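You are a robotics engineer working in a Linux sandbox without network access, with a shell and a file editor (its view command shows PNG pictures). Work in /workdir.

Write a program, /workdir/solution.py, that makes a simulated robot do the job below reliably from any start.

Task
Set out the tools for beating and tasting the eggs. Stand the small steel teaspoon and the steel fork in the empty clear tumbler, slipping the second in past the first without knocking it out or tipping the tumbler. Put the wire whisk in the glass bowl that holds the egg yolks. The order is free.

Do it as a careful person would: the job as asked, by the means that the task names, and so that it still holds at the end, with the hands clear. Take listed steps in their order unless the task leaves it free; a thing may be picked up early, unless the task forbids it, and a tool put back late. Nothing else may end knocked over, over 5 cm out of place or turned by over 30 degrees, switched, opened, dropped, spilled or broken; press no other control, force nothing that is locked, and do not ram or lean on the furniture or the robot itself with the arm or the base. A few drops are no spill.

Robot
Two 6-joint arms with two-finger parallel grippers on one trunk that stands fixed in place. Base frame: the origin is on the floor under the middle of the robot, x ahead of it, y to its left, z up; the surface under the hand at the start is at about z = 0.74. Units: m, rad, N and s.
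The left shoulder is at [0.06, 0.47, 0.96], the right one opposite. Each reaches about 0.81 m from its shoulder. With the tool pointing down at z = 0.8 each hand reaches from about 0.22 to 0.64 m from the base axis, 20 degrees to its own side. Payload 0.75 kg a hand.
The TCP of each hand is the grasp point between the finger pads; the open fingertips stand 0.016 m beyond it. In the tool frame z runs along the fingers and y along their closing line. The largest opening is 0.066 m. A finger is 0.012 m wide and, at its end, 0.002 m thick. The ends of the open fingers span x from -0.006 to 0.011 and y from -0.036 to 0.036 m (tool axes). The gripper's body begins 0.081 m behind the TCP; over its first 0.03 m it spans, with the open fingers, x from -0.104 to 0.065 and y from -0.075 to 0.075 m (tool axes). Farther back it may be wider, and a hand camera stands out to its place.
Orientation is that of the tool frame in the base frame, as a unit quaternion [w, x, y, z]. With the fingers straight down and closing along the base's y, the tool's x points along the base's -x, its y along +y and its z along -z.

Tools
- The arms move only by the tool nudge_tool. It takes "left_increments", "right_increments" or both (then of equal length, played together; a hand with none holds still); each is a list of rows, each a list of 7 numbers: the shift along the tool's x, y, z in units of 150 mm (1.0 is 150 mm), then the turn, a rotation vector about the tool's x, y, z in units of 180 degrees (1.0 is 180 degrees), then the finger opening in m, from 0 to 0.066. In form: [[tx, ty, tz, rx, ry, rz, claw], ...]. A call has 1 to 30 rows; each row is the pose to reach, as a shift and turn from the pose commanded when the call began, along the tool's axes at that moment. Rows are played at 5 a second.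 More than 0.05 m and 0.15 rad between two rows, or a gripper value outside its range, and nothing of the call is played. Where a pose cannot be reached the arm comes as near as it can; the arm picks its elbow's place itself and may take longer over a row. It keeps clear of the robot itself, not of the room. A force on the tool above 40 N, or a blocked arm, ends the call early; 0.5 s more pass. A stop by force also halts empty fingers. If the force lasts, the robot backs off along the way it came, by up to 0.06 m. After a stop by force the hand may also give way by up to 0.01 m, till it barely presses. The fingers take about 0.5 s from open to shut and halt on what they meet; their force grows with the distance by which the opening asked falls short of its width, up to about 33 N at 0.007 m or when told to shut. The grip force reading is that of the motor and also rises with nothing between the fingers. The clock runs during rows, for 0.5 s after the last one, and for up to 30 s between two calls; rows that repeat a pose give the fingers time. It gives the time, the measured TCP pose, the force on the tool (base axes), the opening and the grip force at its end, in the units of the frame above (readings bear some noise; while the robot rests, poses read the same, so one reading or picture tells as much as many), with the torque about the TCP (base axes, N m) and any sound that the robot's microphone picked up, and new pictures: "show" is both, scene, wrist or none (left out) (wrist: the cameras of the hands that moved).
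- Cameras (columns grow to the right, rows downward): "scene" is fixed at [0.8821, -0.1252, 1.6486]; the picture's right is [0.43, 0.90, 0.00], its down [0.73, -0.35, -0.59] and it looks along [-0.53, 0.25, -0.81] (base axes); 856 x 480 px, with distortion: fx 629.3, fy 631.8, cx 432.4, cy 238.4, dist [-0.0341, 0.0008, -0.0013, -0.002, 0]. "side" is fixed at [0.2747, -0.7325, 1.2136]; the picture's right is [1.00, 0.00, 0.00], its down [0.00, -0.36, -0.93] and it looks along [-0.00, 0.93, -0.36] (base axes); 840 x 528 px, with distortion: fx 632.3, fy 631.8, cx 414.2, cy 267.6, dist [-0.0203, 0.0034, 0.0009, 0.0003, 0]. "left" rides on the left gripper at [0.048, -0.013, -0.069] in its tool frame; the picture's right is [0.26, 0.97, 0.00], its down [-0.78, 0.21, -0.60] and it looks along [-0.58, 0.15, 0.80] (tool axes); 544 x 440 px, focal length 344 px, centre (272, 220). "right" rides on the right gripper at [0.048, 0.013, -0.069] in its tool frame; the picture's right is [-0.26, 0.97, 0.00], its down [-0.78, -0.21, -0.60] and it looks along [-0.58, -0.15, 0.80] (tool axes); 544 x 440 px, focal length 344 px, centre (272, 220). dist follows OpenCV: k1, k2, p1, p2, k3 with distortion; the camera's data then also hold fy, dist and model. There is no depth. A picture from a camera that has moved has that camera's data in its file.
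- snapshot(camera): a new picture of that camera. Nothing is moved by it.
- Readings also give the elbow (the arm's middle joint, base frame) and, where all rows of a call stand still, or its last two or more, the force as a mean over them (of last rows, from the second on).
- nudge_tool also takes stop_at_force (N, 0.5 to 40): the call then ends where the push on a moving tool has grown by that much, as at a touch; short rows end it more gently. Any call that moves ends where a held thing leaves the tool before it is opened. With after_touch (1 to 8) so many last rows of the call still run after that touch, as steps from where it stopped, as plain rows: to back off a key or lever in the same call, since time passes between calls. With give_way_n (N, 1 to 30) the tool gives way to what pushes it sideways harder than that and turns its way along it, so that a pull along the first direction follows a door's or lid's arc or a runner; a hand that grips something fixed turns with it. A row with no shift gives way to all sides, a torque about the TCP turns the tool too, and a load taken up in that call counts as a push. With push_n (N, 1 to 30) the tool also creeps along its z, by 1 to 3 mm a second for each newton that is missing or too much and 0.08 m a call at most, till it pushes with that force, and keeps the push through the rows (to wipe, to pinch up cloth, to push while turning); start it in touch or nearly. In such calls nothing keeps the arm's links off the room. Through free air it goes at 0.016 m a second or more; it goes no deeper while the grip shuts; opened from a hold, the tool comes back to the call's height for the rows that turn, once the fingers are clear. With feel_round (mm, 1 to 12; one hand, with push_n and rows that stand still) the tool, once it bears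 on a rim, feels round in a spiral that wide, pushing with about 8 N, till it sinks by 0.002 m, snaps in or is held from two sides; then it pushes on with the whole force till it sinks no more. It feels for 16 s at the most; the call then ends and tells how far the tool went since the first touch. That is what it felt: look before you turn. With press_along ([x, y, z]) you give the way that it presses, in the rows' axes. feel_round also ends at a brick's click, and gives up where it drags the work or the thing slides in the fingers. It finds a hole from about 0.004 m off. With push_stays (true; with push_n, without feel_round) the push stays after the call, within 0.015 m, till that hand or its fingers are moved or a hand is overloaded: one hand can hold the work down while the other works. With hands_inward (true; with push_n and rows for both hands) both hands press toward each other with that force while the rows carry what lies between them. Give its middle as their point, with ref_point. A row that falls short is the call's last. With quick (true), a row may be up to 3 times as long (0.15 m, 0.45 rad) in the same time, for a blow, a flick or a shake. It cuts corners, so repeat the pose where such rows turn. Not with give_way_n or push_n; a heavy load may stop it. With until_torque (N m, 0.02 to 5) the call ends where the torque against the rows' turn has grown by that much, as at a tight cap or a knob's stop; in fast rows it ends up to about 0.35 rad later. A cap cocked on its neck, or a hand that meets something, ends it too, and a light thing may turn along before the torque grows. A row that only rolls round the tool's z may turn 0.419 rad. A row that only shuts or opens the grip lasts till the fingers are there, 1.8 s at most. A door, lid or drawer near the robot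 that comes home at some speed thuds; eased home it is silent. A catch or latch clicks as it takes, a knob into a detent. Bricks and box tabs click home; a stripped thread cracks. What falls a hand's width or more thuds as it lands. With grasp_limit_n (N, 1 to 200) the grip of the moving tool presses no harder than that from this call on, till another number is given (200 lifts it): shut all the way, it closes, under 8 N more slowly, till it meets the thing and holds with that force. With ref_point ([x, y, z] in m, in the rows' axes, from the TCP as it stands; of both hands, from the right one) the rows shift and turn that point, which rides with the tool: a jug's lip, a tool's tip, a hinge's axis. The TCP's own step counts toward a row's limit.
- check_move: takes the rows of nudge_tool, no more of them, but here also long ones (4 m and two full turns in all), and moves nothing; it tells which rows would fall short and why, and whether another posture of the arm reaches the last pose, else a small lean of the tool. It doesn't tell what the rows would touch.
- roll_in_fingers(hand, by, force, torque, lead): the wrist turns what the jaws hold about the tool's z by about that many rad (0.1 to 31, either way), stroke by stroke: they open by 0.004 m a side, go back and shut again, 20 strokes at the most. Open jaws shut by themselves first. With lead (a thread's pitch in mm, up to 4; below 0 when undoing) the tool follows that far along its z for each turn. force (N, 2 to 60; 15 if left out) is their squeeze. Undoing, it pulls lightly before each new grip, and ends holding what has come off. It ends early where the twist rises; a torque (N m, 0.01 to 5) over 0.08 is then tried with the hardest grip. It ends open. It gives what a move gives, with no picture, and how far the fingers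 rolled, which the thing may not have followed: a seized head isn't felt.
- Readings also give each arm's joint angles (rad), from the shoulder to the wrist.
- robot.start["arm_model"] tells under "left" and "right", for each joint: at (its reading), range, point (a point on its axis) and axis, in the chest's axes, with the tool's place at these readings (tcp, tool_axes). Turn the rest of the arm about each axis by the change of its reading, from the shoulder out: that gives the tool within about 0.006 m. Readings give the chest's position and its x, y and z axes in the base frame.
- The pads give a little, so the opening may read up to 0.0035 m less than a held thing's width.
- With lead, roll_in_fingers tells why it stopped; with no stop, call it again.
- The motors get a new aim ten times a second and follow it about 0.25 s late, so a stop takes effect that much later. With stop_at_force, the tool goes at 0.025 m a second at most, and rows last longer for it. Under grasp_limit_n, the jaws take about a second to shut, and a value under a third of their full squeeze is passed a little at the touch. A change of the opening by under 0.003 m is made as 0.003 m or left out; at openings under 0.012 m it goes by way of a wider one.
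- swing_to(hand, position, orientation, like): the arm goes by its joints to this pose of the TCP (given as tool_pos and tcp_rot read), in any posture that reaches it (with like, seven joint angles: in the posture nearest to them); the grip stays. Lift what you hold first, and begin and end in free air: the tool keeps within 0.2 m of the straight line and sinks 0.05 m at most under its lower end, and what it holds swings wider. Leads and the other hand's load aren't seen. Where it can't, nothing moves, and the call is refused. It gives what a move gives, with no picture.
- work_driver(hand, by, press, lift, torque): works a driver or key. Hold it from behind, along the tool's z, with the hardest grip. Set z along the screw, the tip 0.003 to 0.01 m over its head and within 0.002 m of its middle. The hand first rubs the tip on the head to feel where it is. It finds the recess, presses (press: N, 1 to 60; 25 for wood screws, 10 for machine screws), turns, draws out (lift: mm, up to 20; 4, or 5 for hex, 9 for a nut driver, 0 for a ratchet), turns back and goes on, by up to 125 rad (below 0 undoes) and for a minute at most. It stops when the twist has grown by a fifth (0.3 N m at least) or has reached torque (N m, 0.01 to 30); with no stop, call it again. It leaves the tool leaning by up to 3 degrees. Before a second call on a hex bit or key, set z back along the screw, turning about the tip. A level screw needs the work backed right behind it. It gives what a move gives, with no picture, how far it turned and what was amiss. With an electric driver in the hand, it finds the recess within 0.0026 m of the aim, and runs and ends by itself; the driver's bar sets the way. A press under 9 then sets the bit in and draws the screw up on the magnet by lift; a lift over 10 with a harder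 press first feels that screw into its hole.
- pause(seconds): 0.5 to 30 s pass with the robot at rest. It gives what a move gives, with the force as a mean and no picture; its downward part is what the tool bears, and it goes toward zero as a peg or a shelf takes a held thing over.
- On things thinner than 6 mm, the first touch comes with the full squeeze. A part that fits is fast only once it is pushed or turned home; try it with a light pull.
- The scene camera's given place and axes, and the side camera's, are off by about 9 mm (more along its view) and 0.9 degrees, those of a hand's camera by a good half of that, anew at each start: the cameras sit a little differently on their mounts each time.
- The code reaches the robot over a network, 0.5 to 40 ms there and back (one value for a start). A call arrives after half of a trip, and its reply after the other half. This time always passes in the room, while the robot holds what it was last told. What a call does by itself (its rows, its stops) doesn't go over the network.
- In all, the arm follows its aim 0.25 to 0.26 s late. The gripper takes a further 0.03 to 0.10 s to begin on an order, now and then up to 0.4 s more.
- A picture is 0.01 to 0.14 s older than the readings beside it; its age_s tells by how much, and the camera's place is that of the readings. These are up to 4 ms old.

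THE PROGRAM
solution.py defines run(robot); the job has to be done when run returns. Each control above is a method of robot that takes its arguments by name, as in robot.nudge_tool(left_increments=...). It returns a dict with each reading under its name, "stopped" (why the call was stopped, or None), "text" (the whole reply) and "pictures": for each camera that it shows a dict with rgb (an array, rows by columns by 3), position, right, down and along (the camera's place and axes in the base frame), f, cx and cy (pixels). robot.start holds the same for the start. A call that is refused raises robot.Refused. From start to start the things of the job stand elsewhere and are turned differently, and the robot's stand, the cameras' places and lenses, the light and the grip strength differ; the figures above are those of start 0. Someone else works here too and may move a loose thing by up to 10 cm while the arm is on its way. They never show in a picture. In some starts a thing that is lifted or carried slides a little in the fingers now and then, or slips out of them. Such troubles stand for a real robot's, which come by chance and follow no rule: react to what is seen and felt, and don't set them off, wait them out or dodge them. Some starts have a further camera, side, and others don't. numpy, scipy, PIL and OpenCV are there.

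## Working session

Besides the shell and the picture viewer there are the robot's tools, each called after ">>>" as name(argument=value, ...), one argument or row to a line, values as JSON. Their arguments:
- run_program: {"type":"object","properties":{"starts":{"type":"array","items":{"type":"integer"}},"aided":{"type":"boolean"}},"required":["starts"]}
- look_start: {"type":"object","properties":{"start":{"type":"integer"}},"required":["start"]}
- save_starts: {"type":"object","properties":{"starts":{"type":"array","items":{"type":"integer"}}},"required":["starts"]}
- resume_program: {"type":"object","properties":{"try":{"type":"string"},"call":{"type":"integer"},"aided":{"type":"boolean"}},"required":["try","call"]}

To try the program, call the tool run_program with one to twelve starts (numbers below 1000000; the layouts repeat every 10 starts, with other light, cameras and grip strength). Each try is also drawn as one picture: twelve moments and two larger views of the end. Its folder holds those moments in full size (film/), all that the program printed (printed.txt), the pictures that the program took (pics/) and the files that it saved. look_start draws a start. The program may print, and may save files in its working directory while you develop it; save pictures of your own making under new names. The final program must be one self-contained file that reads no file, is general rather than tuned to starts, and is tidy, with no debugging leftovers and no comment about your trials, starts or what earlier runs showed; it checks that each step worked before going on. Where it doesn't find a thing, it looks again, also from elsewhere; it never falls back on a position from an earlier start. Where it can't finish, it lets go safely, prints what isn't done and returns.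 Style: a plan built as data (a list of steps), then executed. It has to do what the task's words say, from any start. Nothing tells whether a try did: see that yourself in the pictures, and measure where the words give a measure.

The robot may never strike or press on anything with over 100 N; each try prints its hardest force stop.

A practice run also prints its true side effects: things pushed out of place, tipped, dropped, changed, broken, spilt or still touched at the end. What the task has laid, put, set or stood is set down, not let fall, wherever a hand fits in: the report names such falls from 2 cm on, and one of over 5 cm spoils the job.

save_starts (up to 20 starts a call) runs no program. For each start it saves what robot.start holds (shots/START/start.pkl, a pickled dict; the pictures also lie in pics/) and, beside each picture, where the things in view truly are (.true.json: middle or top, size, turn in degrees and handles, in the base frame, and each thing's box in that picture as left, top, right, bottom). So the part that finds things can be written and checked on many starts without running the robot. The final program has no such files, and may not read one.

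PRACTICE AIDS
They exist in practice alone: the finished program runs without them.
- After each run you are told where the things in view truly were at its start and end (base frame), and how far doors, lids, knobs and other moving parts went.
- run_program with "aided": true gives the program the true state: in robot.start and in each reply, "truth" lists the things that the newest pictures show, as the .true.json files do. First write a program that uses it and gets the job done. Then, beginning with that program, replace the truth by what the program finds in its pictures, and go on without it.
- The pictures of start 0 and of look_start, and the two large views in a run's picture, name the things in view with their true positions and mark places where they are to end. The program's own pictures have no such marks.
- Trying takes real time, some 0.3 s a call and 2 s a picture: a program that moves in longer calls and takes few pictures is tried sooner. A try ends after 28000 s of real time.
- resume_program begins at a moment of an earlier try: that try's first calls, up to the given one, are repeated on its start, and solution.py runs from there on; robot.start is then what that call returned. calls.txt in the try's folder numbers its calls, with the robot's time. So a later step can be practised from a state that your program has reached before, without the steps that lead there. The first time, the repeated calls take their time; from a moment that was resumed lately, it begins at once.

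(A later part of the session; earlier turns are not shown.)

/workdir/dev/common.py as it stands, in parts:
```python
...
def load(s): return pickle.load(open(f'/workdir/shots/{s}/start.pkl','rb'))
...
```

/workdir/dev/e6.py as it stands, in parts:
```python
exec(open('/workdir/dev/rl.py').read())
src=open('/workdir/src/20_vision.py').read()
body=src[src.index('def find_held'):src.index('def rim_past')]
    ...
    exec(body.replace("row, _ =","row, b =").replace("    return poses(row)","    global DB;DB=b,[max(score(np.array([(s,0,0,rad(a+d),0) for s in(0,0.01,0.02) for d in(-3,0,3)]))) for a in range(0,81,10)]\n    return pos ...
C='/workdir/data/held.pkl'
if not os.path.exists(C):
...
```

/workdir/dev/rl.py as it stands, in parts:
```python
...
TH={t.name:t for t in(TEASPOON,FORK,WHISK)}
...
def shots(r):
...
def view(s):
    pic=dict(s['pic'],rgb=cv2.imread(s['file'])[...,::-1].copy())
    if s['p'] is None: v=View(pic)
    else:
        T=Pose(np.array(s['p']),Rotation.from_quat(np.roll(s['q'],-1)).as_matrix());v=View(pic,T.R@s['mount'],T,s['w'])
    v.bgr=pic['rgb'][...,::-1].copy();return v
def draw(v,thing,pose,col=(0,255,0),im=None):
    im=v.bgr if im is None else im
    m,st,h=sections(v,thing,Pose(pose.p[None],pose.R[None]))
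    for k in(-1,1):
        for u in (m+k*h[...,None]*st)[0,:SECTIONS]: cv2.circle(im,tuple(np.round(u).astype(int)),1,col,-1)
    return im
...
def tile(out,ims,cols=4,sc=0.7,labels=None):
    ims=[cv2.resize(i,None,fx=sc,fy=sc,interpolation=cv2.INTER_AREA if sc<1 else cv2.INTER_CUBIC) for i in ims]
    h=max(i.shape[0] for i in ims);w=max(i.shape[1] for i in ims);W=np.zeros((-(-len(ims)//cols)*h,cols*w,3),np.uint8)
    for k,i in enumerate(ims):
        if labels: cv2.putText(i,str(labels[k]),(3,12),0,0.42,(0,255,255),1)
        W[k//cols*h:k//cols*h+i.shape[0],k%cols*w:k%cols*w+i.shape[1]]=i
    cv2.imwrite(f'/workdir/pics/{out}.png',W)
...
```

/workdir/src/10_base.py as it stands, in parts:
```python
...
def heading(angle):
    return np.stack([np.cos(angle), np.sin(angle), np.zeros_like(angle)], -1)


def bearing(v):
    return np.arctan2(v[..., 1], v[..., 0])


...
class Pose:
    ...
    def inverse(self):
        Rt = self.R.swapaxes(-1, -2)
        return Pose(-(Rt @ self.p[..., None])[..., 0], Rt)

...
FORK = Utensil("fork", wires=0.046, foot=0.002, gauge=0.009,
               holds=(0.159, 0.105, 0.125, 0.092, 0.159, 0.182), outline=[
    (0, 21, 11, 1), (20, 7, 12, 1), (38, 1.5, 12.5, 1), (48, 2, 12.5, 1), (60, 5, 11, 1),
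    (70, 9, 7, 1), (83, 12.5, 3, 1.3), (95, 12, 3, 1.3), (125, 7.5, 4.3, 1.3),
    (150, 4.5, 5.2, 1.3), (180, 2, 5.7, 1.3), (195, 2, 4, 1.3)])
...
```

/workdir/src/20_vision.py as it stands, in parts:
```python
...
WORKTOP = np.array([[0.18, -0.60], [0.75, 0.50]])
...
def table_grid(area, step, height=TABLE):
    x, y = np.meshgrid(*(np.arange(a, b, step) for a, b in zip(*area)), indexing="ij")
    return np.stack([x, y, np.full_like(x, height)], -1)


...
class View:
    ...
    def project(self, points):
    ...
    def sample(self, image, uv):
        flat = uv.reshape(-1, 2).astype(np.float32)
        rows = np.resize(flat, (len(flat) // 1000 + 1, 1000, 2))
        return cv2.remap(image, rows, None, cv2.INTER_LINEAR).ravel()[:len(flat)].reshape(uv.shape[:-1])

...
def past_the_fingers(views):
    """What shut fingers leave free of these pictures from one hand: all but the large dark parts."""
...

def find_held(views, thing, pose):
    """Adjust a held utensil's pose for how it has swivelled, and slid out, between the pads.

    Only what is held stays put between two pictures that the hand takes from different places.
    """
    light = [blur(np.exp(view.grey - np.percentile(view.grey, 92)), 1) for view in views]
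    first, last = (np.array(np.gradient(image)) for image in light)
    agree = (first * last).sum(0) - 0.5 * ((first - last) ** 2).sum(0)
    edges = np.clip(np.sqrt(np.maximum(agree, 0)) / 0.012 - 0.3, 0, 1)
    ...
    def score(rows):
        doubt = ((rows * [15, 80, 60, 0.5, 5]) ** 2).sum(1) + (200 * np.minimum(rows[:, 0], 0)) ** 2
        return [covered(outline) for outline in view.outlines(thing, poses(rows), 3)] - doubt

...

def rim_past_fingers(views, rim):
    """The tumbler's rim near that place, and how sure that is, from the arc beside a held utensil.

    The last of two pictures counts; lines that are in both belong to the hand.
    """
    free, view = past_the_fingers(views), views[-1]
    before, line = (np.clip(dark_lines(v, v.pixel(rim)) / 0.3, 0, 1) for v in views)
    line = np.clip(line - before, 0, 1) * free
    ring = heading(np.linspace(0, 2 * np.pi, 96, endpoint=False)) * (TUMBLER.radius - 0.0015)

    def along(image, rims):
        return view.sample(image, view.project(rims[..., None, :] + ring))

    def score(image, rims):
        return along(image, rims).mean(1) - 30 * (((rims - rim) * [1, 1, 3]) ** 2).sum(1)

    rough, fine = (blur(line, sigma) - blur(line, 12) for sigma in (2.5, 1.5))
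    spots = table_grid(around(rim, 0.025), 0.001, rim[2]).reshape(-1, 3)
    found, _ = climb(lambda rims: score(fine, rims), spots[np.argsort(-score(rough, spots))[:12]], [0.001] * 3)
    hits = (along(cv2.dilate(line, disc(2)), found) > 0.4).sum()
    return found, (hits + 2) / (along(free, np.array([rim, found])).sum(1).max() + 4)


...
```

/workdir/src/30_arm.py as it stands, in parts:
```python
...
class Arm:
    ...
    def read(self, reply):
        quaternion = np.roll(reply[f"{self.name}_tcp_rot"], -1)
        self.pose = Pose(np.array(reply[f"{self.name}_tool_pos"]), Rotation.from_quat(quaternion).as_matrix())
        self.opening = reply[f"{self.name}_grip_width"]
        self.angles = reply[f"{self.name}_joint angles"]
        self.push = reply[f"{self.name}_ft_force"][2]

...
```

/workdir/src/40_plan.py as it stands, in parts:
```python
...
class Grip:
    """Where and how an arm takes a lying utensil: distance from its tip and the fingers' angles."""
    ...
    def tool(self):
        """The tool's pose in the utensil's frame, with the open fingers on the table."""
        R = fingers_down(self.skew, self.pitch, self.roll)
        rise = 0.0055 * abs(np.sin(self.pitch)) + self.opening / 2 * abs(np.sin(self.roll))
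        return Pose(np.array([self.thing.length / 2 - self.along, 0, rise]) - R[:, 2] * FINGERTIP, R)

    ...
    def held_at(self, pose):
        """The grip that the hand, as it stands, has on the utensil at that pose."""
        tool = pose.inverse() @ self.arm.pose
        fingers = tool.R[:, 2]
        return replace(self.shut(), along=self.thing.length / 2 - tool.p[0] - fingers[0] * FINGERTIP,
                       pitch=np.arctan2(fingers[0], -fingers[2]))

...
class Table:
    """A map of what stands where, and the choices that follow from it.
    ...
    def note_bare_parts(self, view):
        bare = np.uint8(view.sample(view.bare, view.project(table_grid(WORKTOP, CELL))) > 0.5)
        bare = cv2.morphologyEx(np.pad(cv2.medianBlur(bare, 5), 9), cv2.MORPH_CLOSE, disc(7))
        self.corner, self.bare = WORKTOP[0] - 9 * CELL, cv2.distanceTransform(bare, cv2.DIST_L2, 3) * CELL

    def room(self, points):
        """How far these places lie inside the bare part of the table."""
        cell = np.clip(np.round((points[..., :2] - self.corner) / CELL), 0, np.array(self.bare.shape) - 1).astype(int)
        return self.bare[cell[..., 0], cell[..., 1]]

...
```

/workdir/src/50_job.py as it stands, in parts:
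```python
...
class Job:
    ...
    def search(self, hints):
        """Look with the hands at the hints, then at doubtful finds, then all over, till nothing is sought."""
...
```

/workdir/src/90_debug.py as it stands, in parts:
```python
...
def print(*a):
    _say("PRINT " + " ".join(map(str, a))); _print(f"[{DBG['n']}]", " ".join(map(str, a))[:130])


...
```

```bash
cd /workdir; export OMP_NUM_THREADS=1; rm -f pics/m1.png; python3 - <<'E'
exec(open('dev/rl.py').read())
D=pickle.load(open('data/held.pkl','rb'));ims=[];L=[]
want={('020_start22',94),('021_start35',67),('021_start35',511),('021_start35',567),('021_start35',677),('021_start36',174),('021_start36',227),('020_start27',34)}
for a,b in D:
    if (b['run'],b['n']) in want:
        v=view(b);g=Grip(types.SimpleNamespace(pose=v.tool),TH[b['load'][1]],*b['load'][2:]);e=v.tool@g.tool().inverse();t=b['truth'][g.thing.name]
        ims.append(draw(v,g.thing,e)[0:400,130:400]);L.append(f"{b['run'][9:]} {b['n']} a{np.degrees(g.pitch):.0f} t{t['tilt']} y{t['yaw']:.0f}/{np.degrees(bearing(e.R[:,0])):.0f}")
tile('m1',ims,8,0.75,L)
E
grep -E "TRUE fork" runs/021_start35/trace.txt | awk '{n=substr($1,2)+0} n>470 && n<570' | sed 's/ \+/ /g' | awk '{printf "%s z%s t%s; ",$1,$7,$11}'
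```

```text
[506 z0.751] t1; [507 z0.769] t17; [508 z0.972] t109; [510 z0.95] t112; [513 z0.781] t28; [514 z0.774] t22; [515 z0.767] t15; [516 z0.761] t10; [518 z0.759] t8; [522 z0.756] t5; [524 z0.753] t2; [562 z0.751] t0; [563 z0.766] t15; [564 z0.961] t108; [566 z0.937] t110; [569 z0.78] t27; 
```

View /workdir/pics/m1.png

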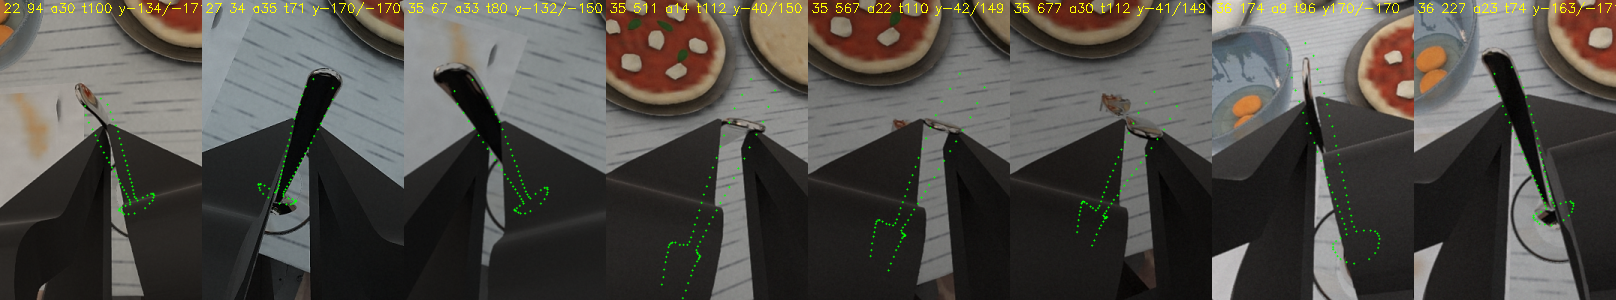

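```bash
cd /workdir; grep -E "touch_down|set_fingers" runs/021_start35/trace.txt | awk '{n=substr($1,2)+0} n>495 && n<510' | cut -c1-120; cp solution.py data/solution_021.py; cat > solution.py <<'E'
import numpy as np
from scipy.spatial.transform import Rotation
def run(robot):
    st=robot.start
    h=min(('left','right'),key=lambda h:st[h+'_tool_pos'][2])
    R=Rotation.from_quat(np.roll(st[h+'_tcp_rot'],-1)).as_matrix();S={'r':st}
    def go(dz,claw,n=3,**k):
        d=R.T@[0,0,dz]/0.15
        S['r']=robot.nudge_tool(**{h+'_increments':[list(d*(i+1)/n)+[0,0,0,claw] for i in range(n)]},**k)
        return S['r'][h+'_tool_pos'][2]
    def tilt():
        t=S['r']['truth'];t=t.get('things',t) if isinstance(t,dict) else t
        return [(x['centre'][2],x['tilt']) for x in t if x['name']=='fork']
    z0=st[h+'_tool_pos'][2]
    for sink in (0.006,0.0,0.012,0.0,0.006):
        a=go(-sink,0.034,1);b=go(0,0.0);go(0.09+sink,0.0,6);go(0,0.0,2,show='both')
        print('sink',sink,'z',round((a-z0)*1e3,1),round((b-z0)*1e3,1),'w',S['r'][h+'_grip_width'],S['r'][h+'_grip_force'],tilt())
        go(-0.08,0.0,8);go(-0.017,0.0,4);go(0,0.034);go(0.007,0.034,1)
E
```

```text
[504 692s]   left.touch_down p=[0.442 0.093 0.753] lag=[-3.  8.  4.] w=0.0325 F=[-13.0, 12.5, 11.9] (0.757, 0.016)
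[506 694s]   left.set_fingers p=[0.445 0.091 0.753] lag=[-0.  6.  4.] w=0.0105 F=[-9.7, 9.9, 9.3] (0.000, 0.000)
```

>>> resume_program(
  try="021_start36",
  call=266,
  aided=true,
)

```text
start 36: the program ran to its end; ended at 434 s after 40 calls; force stops 1, the hardest at 46 N; side effects: none; picture: runs/022_start36/film.png
truly, at the start (base frame, m): teaspoon middle [0.357, -0.058, 0.747], turned -160.0 degrees; tumbler top [0.366, 0.078, 0.752], turned -123.0 degrees; fork middle [0.39, -0.12, 0.751], turned 0.0 degrees; whisk middle [0.36, -0.22, 0.767], turned 0.0 degrees; glass bowl middle [0.583, 0.271, 0.783], turned 0.0 degrees; tumbler middle [0.366, 0.078, 0.786], turned -123.0 degrees; clean paper towel middle [0.378, 0.255, 0.74], its own corners [[0.264, 0.14, 0.74], [0.492, 0.14, 0.74], [0.492, 0.37, 0.74], [0.264, 0.37, 0.74]], 100% lying open; burnt crumb middle [0.256, 0.27, 0.743], turned 95.0 degrees; stained paper towel middle [0.358, 0.288, 0.741], its own corners [[0.233, 0.173, 0.74], [0.483, 0.175, 0.741], [0.482, 0.403, 0.74], [0.23, 0.401, 0.74]], 100% lying open; egg yolk middle [0.557, 0.26, 0.749]; piece of mozzarella middle [0.594, 0.025, 0.754], turned 167.0 degrees; piece of mozzarella middle [0.573, -0.041, 0.754], turned 114.0 degrees; egg yolk middle [0.599, 0.272, 0.749]; cling film middle [0.537, 0.461, 0.817], turned -7.0 degrees; basil leaf middle [0.604, -0.059, 0.752], turned 140.0 degrees; piece of mozzarella middle [0.659, 0.041, 0.754], turned 3.0 degrees
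truly, at the end (base frame, m): teaspoon middle [0.38, 0.077, 0.808], turned -170.0 degrees; tumbler top [0.366, 0.078, 0.752], turned -123.0 degrees; fork middle [0.393, -0.115, 0.751], turned 0.0 degrees; whisk middle [0.36, -0.22, 0.767], turned 0.0 degrees; glass bowl middle [0.583, 0.271, 0.783], turned 0.0 degrees; tumbler middle [0.366, 0.078, 0.786], turned -123.0 degrees; piece of mozzarella middle [0.573, -0.041, 0.754], turned 114.0 degrees; basil leaf middle [0.604, -0.059, 0.752], turned 140.0 degrees; piece of mozzarella middle [0.62, -0.091, 0.754], turned 71.0 degrees; piece of mozzarella middle [0.594, 0.025, 0.754], turned 167.0 degrees; cast-iron skillet middle [0.36, 0.62, 0.783], turned 73.0 degrees; bacon rasher middle [0.318, 0.55, 0.765]; bacon rasher middle [0.33, 0.507, 0.764]; piece of mozzarella middle [0.634, -0.023, 0.754], turned 160.0 degrees; bacon rasher middle [0.347, 0.586, 0.765]; margherita pizza middle [0.64, -0.025, 0.75], turned 40.0 degrees
sink 0.006 z -0.1 -0.1 w 0.0107 22.6 [(0.785, 31)]
sink 0.0 z 0.1 0.2 w 0.0107 22.9 [(0.785, 31)]
sink 0.012 z 0.0 0.1 w 0.0107 22.9 [(0.793, 37)]
sink 0.0 z 10.2 9.7 w 0.0 17.5 [(0.751, 0)]
sink 0.006 z 10.1 10.2 w 0.0 18.7 [(0.751, 0)]
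```

```bash
cd /workdir; cat > solution.py <<'E'
import numpy as np
from scipy.spatial.transform import Rotation as Ro
def run(robot):
    st=robot.start
    h=min(('left','right'),key=lambda h:st[h+'_tool_pos'][2])
    R0=Ro.from_quat(np.roll(st[h+'_tcp_rot'],-1)).as_matrix();S={'r':st,'p':np.zeros(3),'R':R0}
    ahead=np.cross(R0[:,1],[0,0,-1.]);ahead/=np.linalg.norm(ahead);ahead*=np.sign(ahead@-R0[:,0])
    def go(ds,dz,da,claw,n=3,**k):
        R=R0@Ro.from_rotvec([0,-np.radians(da),0]).as_matrix()
        p=ahead*ds+[0,0,dz]+(R0[:,2]-R[:,2])*0.016
        d=S['R'].T@(p-S['p'])/0.15;w=Ro.from_matrix(S['R'].T@R).as_rotvec()/np.pi
        S['r']=robot.nudge_tool(**{h+'_increments':[list(np.r_[d,w]*(i+1)/n)+[claw] for i in range(n)]},**k);S['p'],S['R']=p,R
        if S['r']['stopped']: print(S['r']['stopped'][:60])
    def fork():
        t=S['r']['truth'];t=t.get('things',t) if isinstance(t,dict) else t
        return [x for x in t if x['name']=='fork'][0]
    x0=None
    for ds,da in ((0,-11),(0,10),(0.01,0),(0.01,-11),(0.02,0),(0.02,-11),(-0.008,0),(-0.008,-11),(-0.016,0),(0.03,0),(0,0)):
        go(ds,0.02,da,0.034,4,show='scene');x=fork()['centre'][0];x0=x0 or x;ds+=x-x0
        go(ds,-0.007,da,0.034,4);go(ds,-0.004,da,0.0);go(ds,0.07,da,0.0,6);go(ds,0.07,da,0.0,1,show='scene')
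        print(round((ds-x+x0)*1e3),da,'w',S['r'][h+'_grip_width'],S['r'][h+'_grip_force'],fork()['tilt'])
        go(ds,-0.005,da,0.0,10);go(ds,-0.003,da,0.034)
E
```

```text
(no output)
```

>>> resume_program(
  try="021_start36",
  call=266,
  aided=true,
)

```text
start 36: the program ran to its end; ended at 506 s after 77 calls; force stops 1, the hardest at 43 N; side effects: none; picture: runs/023_start36/film.png
truly, at the start (base frame, m): teaspoon middle [0.357, -0.058, 0.747], turned -160.0 degrees; tumbler top [0.366, 0.078, 0.752], turned -123.0 degrees; fork middle [0.39, -0.12, 0.751], turned 0.0 degrees; whisk middle [0.36, -0.22, 0.767], turned 0.0 degrees; glass bowl middle [0.583, 0.271, 0.783], turned 0.0 degrees; tumbler middle [0.366, 0.078, 0.786], turned -123.0 degrees; clean paper towel middle [0.378, 0.255, 0.74], its own corners [[0.264, 0.14, 0.74], [0.492, 0.14, 0.74], [0.492, 0.37, 0.74], [0.264, 0.37, 0.74]], 100% lying open; burnt crumb middle [0.256, 0.27, 0.743], turned 95.0 degrees; stained paper towel middle [0.358, 0.288, 0.741], its own corners [[0.233, 0.173, 0.74], [0.483, 0.175, 0.741], [0.482, 0.403, 0.74], [0.23, 0.401, 0.74]], 100% lying open; egg yolk middle [0.557, 0.26, 0.749]; piece of mozzarella middle [0.594, 0.025, 0.754], turned 167.0 degrees; piece of mozzarella middle [0.573, -0.041, 0.754], turned 114.0 degrees; egg yolk middle [0.599, 0.272, 0.749]; cling film middle [0.537, 0.461, 0.817], turned -7.0 degrees; basil leaf middle [0.604, -0.059, 0.752], turned 140.0 degrees; piece of mozzarella middle [0.659, 0.041, 0.754], turned 3.0 degrees
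truly, at the end (base frame, m): teaspoon middle [0.38, 0.077, 0.808], turned -170.0 degrees; tumbler top [0.366, 0.078, 0.752], turned -123.0 degrees; fork middle [0.341, -0.119, 0.751], turned 0.0 degrees; whisk middle [0.36, -0.22, 0.767], turned 0.0 degrees; glass bowl middle [0.583, 0.271, 0.783], turned 0.0 degrees; tumbler middle [0.366, 0.078, 0.786], turned -123.0 degrees; piece of mozzarella middle [0.573, -0.041, 0.754], turned 114.0 degrees; cast-iron skillet middle [0.36, 0.62, 0.783], turned 73.0 degrees; bacon rasher middle [0.318, 0.55, 0.765]; bacon rasher middle [0.33, 0.507, 0.764]; basil leaf middle [0.604, -0.059, 0.752], turned 140.0 degrees; bacon rasher middle [0.347, 0.586, 0.765]; bacon rasher middle [0.4, 0.525, 0.765]; piece of mozzarella middle [0.62, -0.091, 0.754], turned 71.0 degrees; round wooden board middle [0.345, 0.558, 0.748], turned 20.0 degrees; piece of mozzarella middle [0.594, 0.025, 0.754], turned 167.0 degrees
0 -11 w 0.0107 22.9 23
stopped in row 1 (right hand): the force on the tool passed 
0 10 w 0.0103 23.1 26
stopped in row 6 (right hand): the held thing left the tool;
10 0 w 0.0 16.6 0
10 -11 w 0.0097 22.5 3
20 0 w 0.0092 23.2 3
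20 -11 w 0.0091 22.7 3
-8 0 w 0.0107 22.8 19
-8 -11 w 0.0107 22.5 16
-16 0 w 0.0107 23.0 3
30 0 w 0.0084 22.2 3
0 0 w 0.0095 22.9 3
```

```bash
cd /workdir; cp data/solution_021.py solution.py; cat > dev/w1.py <<'E'
import re,glob,sys
for name in('fork','teaspoon'):
  out=[]
  for f in sorted(glob.glob('runs/0[12]*_start*/trace.txt')):
    if f[5:8]<sys.argv[1]: continue
    L=open(f).read().split('\n')
    for i,l in enumerate(L):
        m=re.search(r'held_at\(G\((\w)\w+ '+name+r' s=(0.1[1-9]\d) .*-> G\(\w+ \w+ s=(\S+) a=(\S+)',l)
        if m and 'refit' in L[i-1] and m.group(2) in('0.159','0.113','0.150','0.149','0.110'):
            T='\n'.join(L[i:i+8]);w=re.search(r'set_fingers.* w=(\S+).*?\n.*?TRUE '+name+r'.*tilt (\d+)',T,re.S)
            if w: out.append((float(w.group(1))*1000,m.group(3)[2:],m.group(4),w.group(2)))
  print(name,'; '.join(f"{o[0]:.1f} s{o[1]} a{o[2]} t{o[3]}" for o in sorted(out)))
E
python3 dev/w1.py 015
```

```text
fork 9.4 s157 a12 t0; 9.5 s157 a3 t71; 9.5 s157 a3 t75; 9.5 s158 a11 t78; 9.5 s158 a3 t74; 9.5 s159 a12 t73; 9.5 s159 a2 t70; 9.5 s159 a2 t72; 9.5 s160 a12 t71; 9.6 s154 a3 t70; 9.6 s157 a12 t73; 9.6 s158 a11 t72; 9.6 s158 a14 t71; 9.6 s160 a-10 t73; 9.6 s160 a12 t71; 9.6 s162 a2 t73; 9.7 s158 a3 t72; 9.7 s158 a5 t72; 9.7 s161 a3 t73; 9.7 s162 a13 t79; 9.8 s150 a0 t175; 9.8 s158 a2 t108; 9.8 s159 a2 t70; 9.8 s164 a11 t74; 9.8 s164 a3 t72; 9.9 s152 a3 t71; 9.9 s155 a3 t71; 9.9 s160 a1 t0; 9.9 s160 a3 t78; 9.9 s161 a1 t69; 9.9 s161 a12 t71; 9.9 s164 a2 t71; 10.0 s156 a11 t83; 10.0 s158 a-0 t112; 10.1 s163 a-0 t76; 10.1 s164 a1 t0; 10.1 s166 a3 t111; 10.5 s163 a22 t110; 10.5 s167 a14 t112; 10.5 s167 a30 t112; 10.6 s154 a13 t132; 10.9 s167 a22 t116
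teaspoon 1.3 s112 a4 t18; 1.3 s114 a3 t0; 1.9 s114 a9 t95; 7.0 s109 a9 t76; 7.0 s110 a38 t71; 7.0 s113 a2 t74; 7.1 s113 a33 t80; 7.2 s113 a19 t73; 7.3 s110 a35 t71; 7.3 s112 a22 t73; 7.3 s113 a12 t71; 7.3 s113 a20 t13; 7.4 s111 a2 t73; 7.4 s111 a22 t72; 7.4 s120 a23 t74; 7.5 s108 a30 t5; 7.5 s110 a16 t68; 7.5 s111 a12 t75; 7.5 s111 a34 t77; 7.5 s114 a9 t75; 7.6 s111 a31 t73; 7.6 s112 a15 t71; 7.6 s112 a34 t72; 7.6 s117 a30 t100; 7.7 s110 a13 t72; 7.7 s111 a26 t73; 7.7 s116 a31 t70; 7.8 s114 a10 t73; 8.0 s116 a11 t73; 8.1 s108 a11 t76; 8.1 s117 a4 t75
```

```bash
cd /workdir; export OMP_NUM_THREADS=1; cat > dev/e7.py <<'E'
exec(open('/workdir/dev/rl.py').read())
src=open('/workdir/src/20_vision.py').read()
body=src[src.index('def find_held'):src.index('def rim_past')]
old="doubt = ((rows * [15, 80, 60, 0.5, 5]) ** 2).sum(1) + (200 * np.minimum(rows[:, 0], 0)) ** 2"
VAR={'old':old,
 'a':"doubt = ((rows * [15, 80, 60, 0.5, 5]) ** 2).sum(1) + ((np.minimum(rows, 0) * [200, 0, 0, 6, 0]) ** 2).sum(1)",
 'b':"doubt = ((rows * [15, 80, 60, 1.5, 5]) ** 2).sum(1) + ((np.minimum(rows, 0) * [200, 0, 0, 8, 0]) ** 2).sum(1)"}
R={k:[] for k in VAR};vis=[]
ring96=heading(np.linspace(0,2*np.pi,96,endpoint=False))*0.0385
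for a,b in pickle.load(open('/workdir/data/held.pkl','rb')):
    V=[view(a),view(b)];g=Grip(types.SimpleNamespace(pose=V[1].tool),TH[b['load'][1]],*b['load'][2:]);e=V[1].tool@g.tool().inverse();t=b['truth'][g.thing.name]
    fr=past_the_fingers(V);side=1 if b['cam']=='right' else -1
    vis.append([V[1].sample(fr,V[1].project(b['rim']-V[1].tool.R[:,1]*side*d+ring96)).sum() for d in(0,0.008,0.014,0.02,0.03)]+[np.degrees(g.pitch),g.thing is FORK])
    tr=t['tilt']+np.degrees(np.arcsin(e.R[2,0]))
    if tr>15: continue
    for k,v in VAR.items():
        exec(body.replace(old,v));h=g.held_at(find_held(V,g.thing,e));R[k].append((np.degrees(h.pitch-g.pitch),tr,1000*(h.along-g.along)))
for k,r in R.items():
    r=np.array(r);print(k,len(r),'rms',np.sqrt(((r[:,0]-r[:,1])**2).mean()).round(1),'max',abs(r[:,0]-r[:,1]).max().round(),'none',np.sqrt((r[:,1]**2).mean()).round(1),abs(r[:,1]).max().round(),'slide',np.sort(r[:,2])[-4:].round(),[(round(x),round(y)) for x,y,_ in r if y>4.5])
vis=np.array(vis)
for f in(0,1): print('fork' if f else 'spoon',np.percentile(vis[vis[:,-1]==f,:5],[0,10,25,50],axis=0).round().tolist())
E
python3 dev/e7.py
```

```text
Traceback (most recent call last):
  File "/workdir/dev/e7.py", line 13, in <module>
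    vis.append([V[1].sample(fr,V[1].project(b['rim']-V[1].tool.R[:,1]*side*d+ring96)).sum() for d in(0,0.008,0.014,0.02,0.03)]+[np.degrees(g.pitch),g.thing is FORK])
                                            ~^^^^^^^
KeyError: 'rim'
```

```bash
cd /workdir; export OMP_NUM_THREADS=1; cmp solution.py data/solution_021.py && echo "solution.py = run 021 build"; sed -i "s/^    vis.append(/    if b.get('rim') is not None: vis.append(/" dev/e7.py; python3 dev/e7.py
```

```text
solution.py = run 021 build
old 46 rms 4.3 max 17.0 none 2.9 10.0 slide [3. 4. 5. 5.] [(2, 5), (-1, 5), (7, 10), (4, 6), (-10, 7)]
a 46 rms 2.6 max 7.0 none 2.9 10.0 slide [4. 5. 5. 5.] [(2, 5), (-1, 5), (8, 10), (4, 6), (0, 7)]
b 46 rms 2.4 max 7.0 none 2.9 10.0 slide [4. 5. 5. 5.] [(2, 5), (0, 5), (8, 10), (4, 6), (0, 7)]
spoon [[4.0, 5.0, 4.0, 4.0, 2.0], [13.0, 12.0, 11.0, 11.0, 10.0], [19.0, 17.0, 15.0, 13.0, 14.0], [25.0, 21.0, 17.0, 16.0, 19.0]]
fork [[0.0, 0.0, 0.0, 0.0, 0.0], [0.0, 0.0, 0.0, 8.0, 13.0], [0.0, 0.0, 5.0, 15.0, 22.0], [24.0, 28.0, 28.0, 30.0, 34.0]]
```

```bash
cd /workdir; export OMP_NUM_THREADS=1; rm -f pics/m1.png; cat > dev/s3.py <<'E'
exec(open('/workdir/dev/rl.py').read())
ims=[];L=[]
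for r in sys.argv[1:]:
    s=[s for s in shots(r) if s['cam']=='scene' and s['stack']][0];v=view(s);T=Table([]);T.note_bare_parts(v)
    G=table_grid(WORKTOP,0.003);uv=v.project(G);im=cv2.remap(v.bgr,np.float32(uv),None,cv2.INTER_LINEAR)
    im=np.uint8(np.clip(im*(190/np.percentile(im,90)),0,255))
    c,_=cv2.findContours(np.uint8(T.room(G)>0.003),cv2.RETR_LIST,cv2.CHAIN_APPROX_NONE);cv2.drawContours(im,c,-1,(0,0,255),1)
    ims.append(im);L.append(r[9:])
tile('m1',ims,4,1.0,L)
E
python3 dev/s3.py 021_start31 021_start32 021_start34 021_start35 021_start36 021_start37 020_start20 020_start22 020_start23 020_start25 020_start26 020_start27
```

```text
(no output)
```

View /workdir/pics/m1.png

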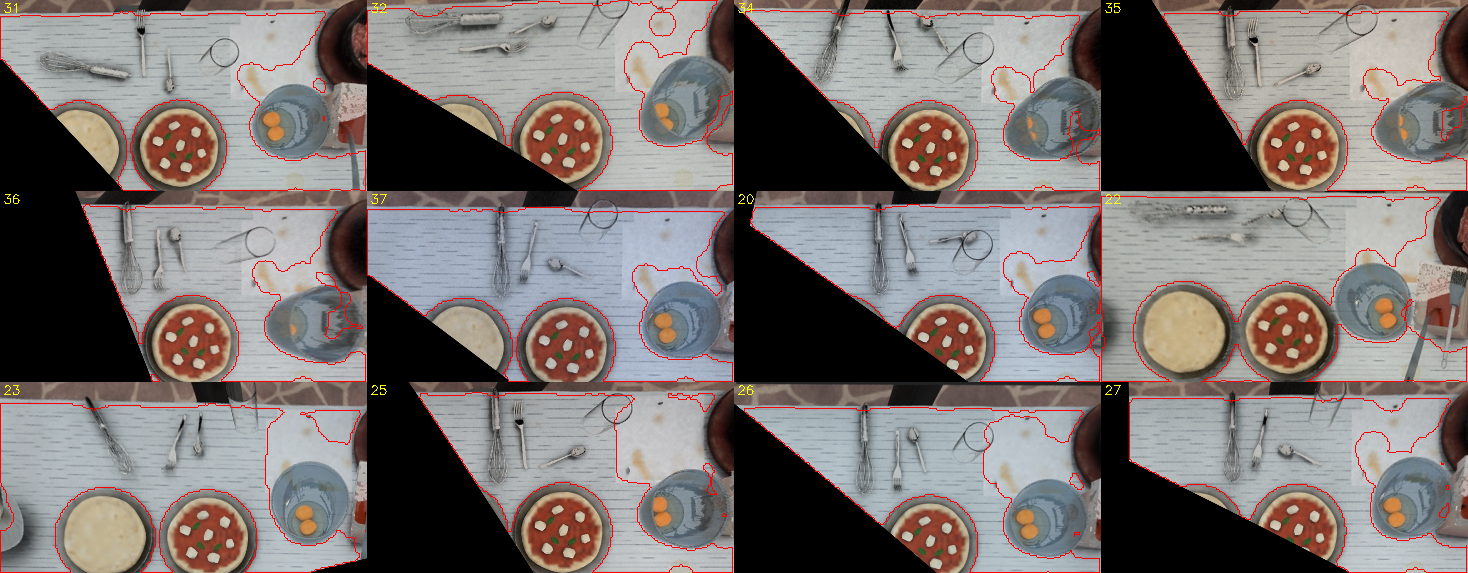

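```bash
cd /workdir && ls && wc -l src/* && cat build.sh && cat src/10_base.py
```

```text
__pycache__
build.sh
data
dev
pics
runs
shots
show_truth.py
solution.py
src
start0
  145 src/10_base.py
  432 src/20_vision.py
  173 src/30_arm.py
  299 src/40_plan.py
  371 src/50_job.py
  125 src/90_debug.py
 1545 total
#!/bin/sh
cd /workdir
cat src/10_base.py src/20_vision.py src/30_arm.py src/40_plan.py src/50_job.py > solution.py
[ "$1" = final ] || cat src/90_debug.py >> solution.py
python3 -m py_compile solution.py && wc -l solution.py
"""Stand the teaspoon and the fork in the tumbler, and put the whisk in the bowl of yolks."""
from collections import Counter
from contextlib import suppress
from dataclasses import dataclass, replace
from itertools import combinations, product, takewhile

import cv2
import numpy as np
from scipy.spatial.transform import Rotation

# ---------------------------------------------------------------- geometry

TABLE = 0.74
UP = np.array([0.0, 0.0, 1.0])
rad = np.radians


def unit(v):
    return v / np.maximum(np.linalg.norm(v, axis=-1, keepdims=True), 1e-9)


def heading(angle):
    return np.stack([np.cos(angle), np.sin(angle), np.zeros_like(angle)], -1)


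def bearing(v):
    return np.arctan2(v[..., 1], v[..., 0])


def wrap(angle):
    return (angle + np.pi) % (2 * np.pi) - np.pi


def apart(a, b):
    """Distance seen from above."""
    return np.linalg.norm((np.asarray(a)[..., :2] - np.asarray(b)[..., :2]), axis=-1)


def turn(axis, angle):
    """Rotation matrices about x (0), y (1) or z (2)."""
    i, j = (axis + 1) % 3, (axis + 2) % 3
    R = np.zeros(np.shape(angle) + (3, 3))
    R[..., axis, axis] = 1
    R[..., i, i] = R[..., j, j] = np.cos(angle)
    R[..., j, i] = np.sin(angle)
    R[..., i, j] = -R[..., j, i]
    return R


@dataclass
class Pose:
    """A place and its axes; both may be stacks of them."""
    p: np.ndarray
    R: np.ndarray

    def __matmul__(self, other):
        return Pose(self.p + (self.R @ other.p[..., None])[..., 0], self.R @ other.R)

    def __add__(self, shift):
        return Pose(self.p + shift, self.R)

    def inverse(self):
        Rt = self.R.swapaxes(-1, -2)
        return Pose(-(Rt @ self.p[..., None])[..., 0], Rt)

    def place(self, points):
        return self.p[..., None, :] + points @ self.R.swapaxes(-1, -2)

    def steps_to(self, goal, count):
        """So many poses along the straight way to the goal, which is the last."""
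        twist = Rotation.from_matrix(self.R.T @ goal.R).as_rotvec()
        return [Pose(self.p + (goal.p - self.p) * t, self.R @ Rotation.from_rotvec(twist * t).as_matrix())
                for t in np.arange(1, count + 1) / count]

    def angle_to(self, other):
        return np.arccos(np.clip(((self.R * other.R).sum((-1, -2)) - 1) / 2, -1, 1))


def stack(poses):
    return Pose(np.array([pose.p for pose in poses]), np.array([pose.R for pose in poses]))


# ---------------------------------------------------------------- the things of the job

SECTIONS = 32


class Utensil:
    """A steel tool. Its frame lies on the table under its middle, with x toward its head.

    The outline gives, in mm: distance from the tip, height, half width, half thickness.
    Counted from the tip, it is made of wires up to `wires` and stands on `foot` in a vessel.
    Of `holds`, the first is the place to hold it by for putting it into a vessel; the others
    are for just moving it, the best first. `gauge` is the width of its handle.
    """
    height = 0.0

    def __init__(self, name, wires, foot, gauge, holds, outline):
        self.name, self.wires, self.foot, self.gauge, self.holds = name, wires, foot, gauge, holds
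        self.outline = np.array(outline) / 1000
        self.length = self.outline[-1, 0]
        along = np.linspace(0.002, self.length - 0.002, SECTIONS)
        self.along = np.r_[along, -0.003, -0.008, self.length + 0.003, self.length + 0.008]
        inside = np.clip(self.along, 0.002, self.length - 0.002)
        self.spine = self.point(self.along)
        self.wide, self.thick = (np.interp(inside, *self.outline.T[[0, k]]) for k in (2, 3))
        self.wiry = self.along < wires

    def point(self, along):
        height = np.interp(along, *self.outline.T[:2])
        return np.stack([self.length / 2 - along, np.zeros_like(height), height], -1)


TEASPOON = Utensil("teaspoon", wires=-1, foot=0.002, gauge=0.008,
                   holds=(0.113, 0.068, 0.085, 0.056, 0.113, 0.128), outline=[
    (0, 9, 2, 1), (4, 9, 8, 2), (11, 8, 12.5, 4), (22, 7, 14.5, 6), (33, 9, 12.5, 5),
    (40, 11, 8, 3), (46, 13, 2.5, 1), (55, 12.5, 2, 1), (100, 5, 4, 1), (115, 2.7, 4.5, 1),
    (135, 1.5, 4.3, 1), (140, 1.5, 2, 1)])
FORK = Utensil("fork", wires=0.046, foot=0.002, gauge=0.009,
               holds=(0.159, 0.105, 0.125, 0.092, 0.159, 0.182), outline=[
    (0, 21, 11, 1), (20, 7, 12, 1), (38, 1.5, 12.5, 1), (48, 2, 12.5, 1), (60, 5, 11, 1),
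    (70, 9, 7, 1), (83, 12.5, 3, 1.3), (95, 12, 3, 1.3), (125, 7.5, 4.3, 1.3),
    (150, 4.5, 5.2, 1.3), (180, 2, 5.7, 1.3), (195, 2, 4, 1.3)])
WHISK = Utensil("whisk", wires=0.169, foot=0.04, gauge=0.02, holds=(0.24, 0.2, 0.225), outline=[
    (0, 29, 5, 5), (5, 29, 12, 12), (15, 28, 21, 21), (40, 26.5, 28, 28), (70, 24.5, 25, 25),
    (100, 22.5, 18, 18), (130, 20.5, 11, 11), (168, 17.5, 5, 5), (171, 17, 10.5, 10.5),
    (278, 10.5, 10.5, 10.5)])


@dataclass(frozen=True)
class Vessel:
    """A round vessel; its place is the middle of its rim.

    A utensil's foot rests `floor` over the table in it, and at most `play` from the middle.
    """
    name: str
    radius: float
    height: float
    floor: float
    play: float


TUMBLER = Vessel("tumbler", 0.040, 0.092, 0.010, 0.028)
BOWL = Vessel("bowl of yolks", 0.103, 0.085, 0.036, 0.06)
UTENSILS, VESSELS = (TEASPOON, FORK, WHISK), (TUMBLER, BOWL)
```

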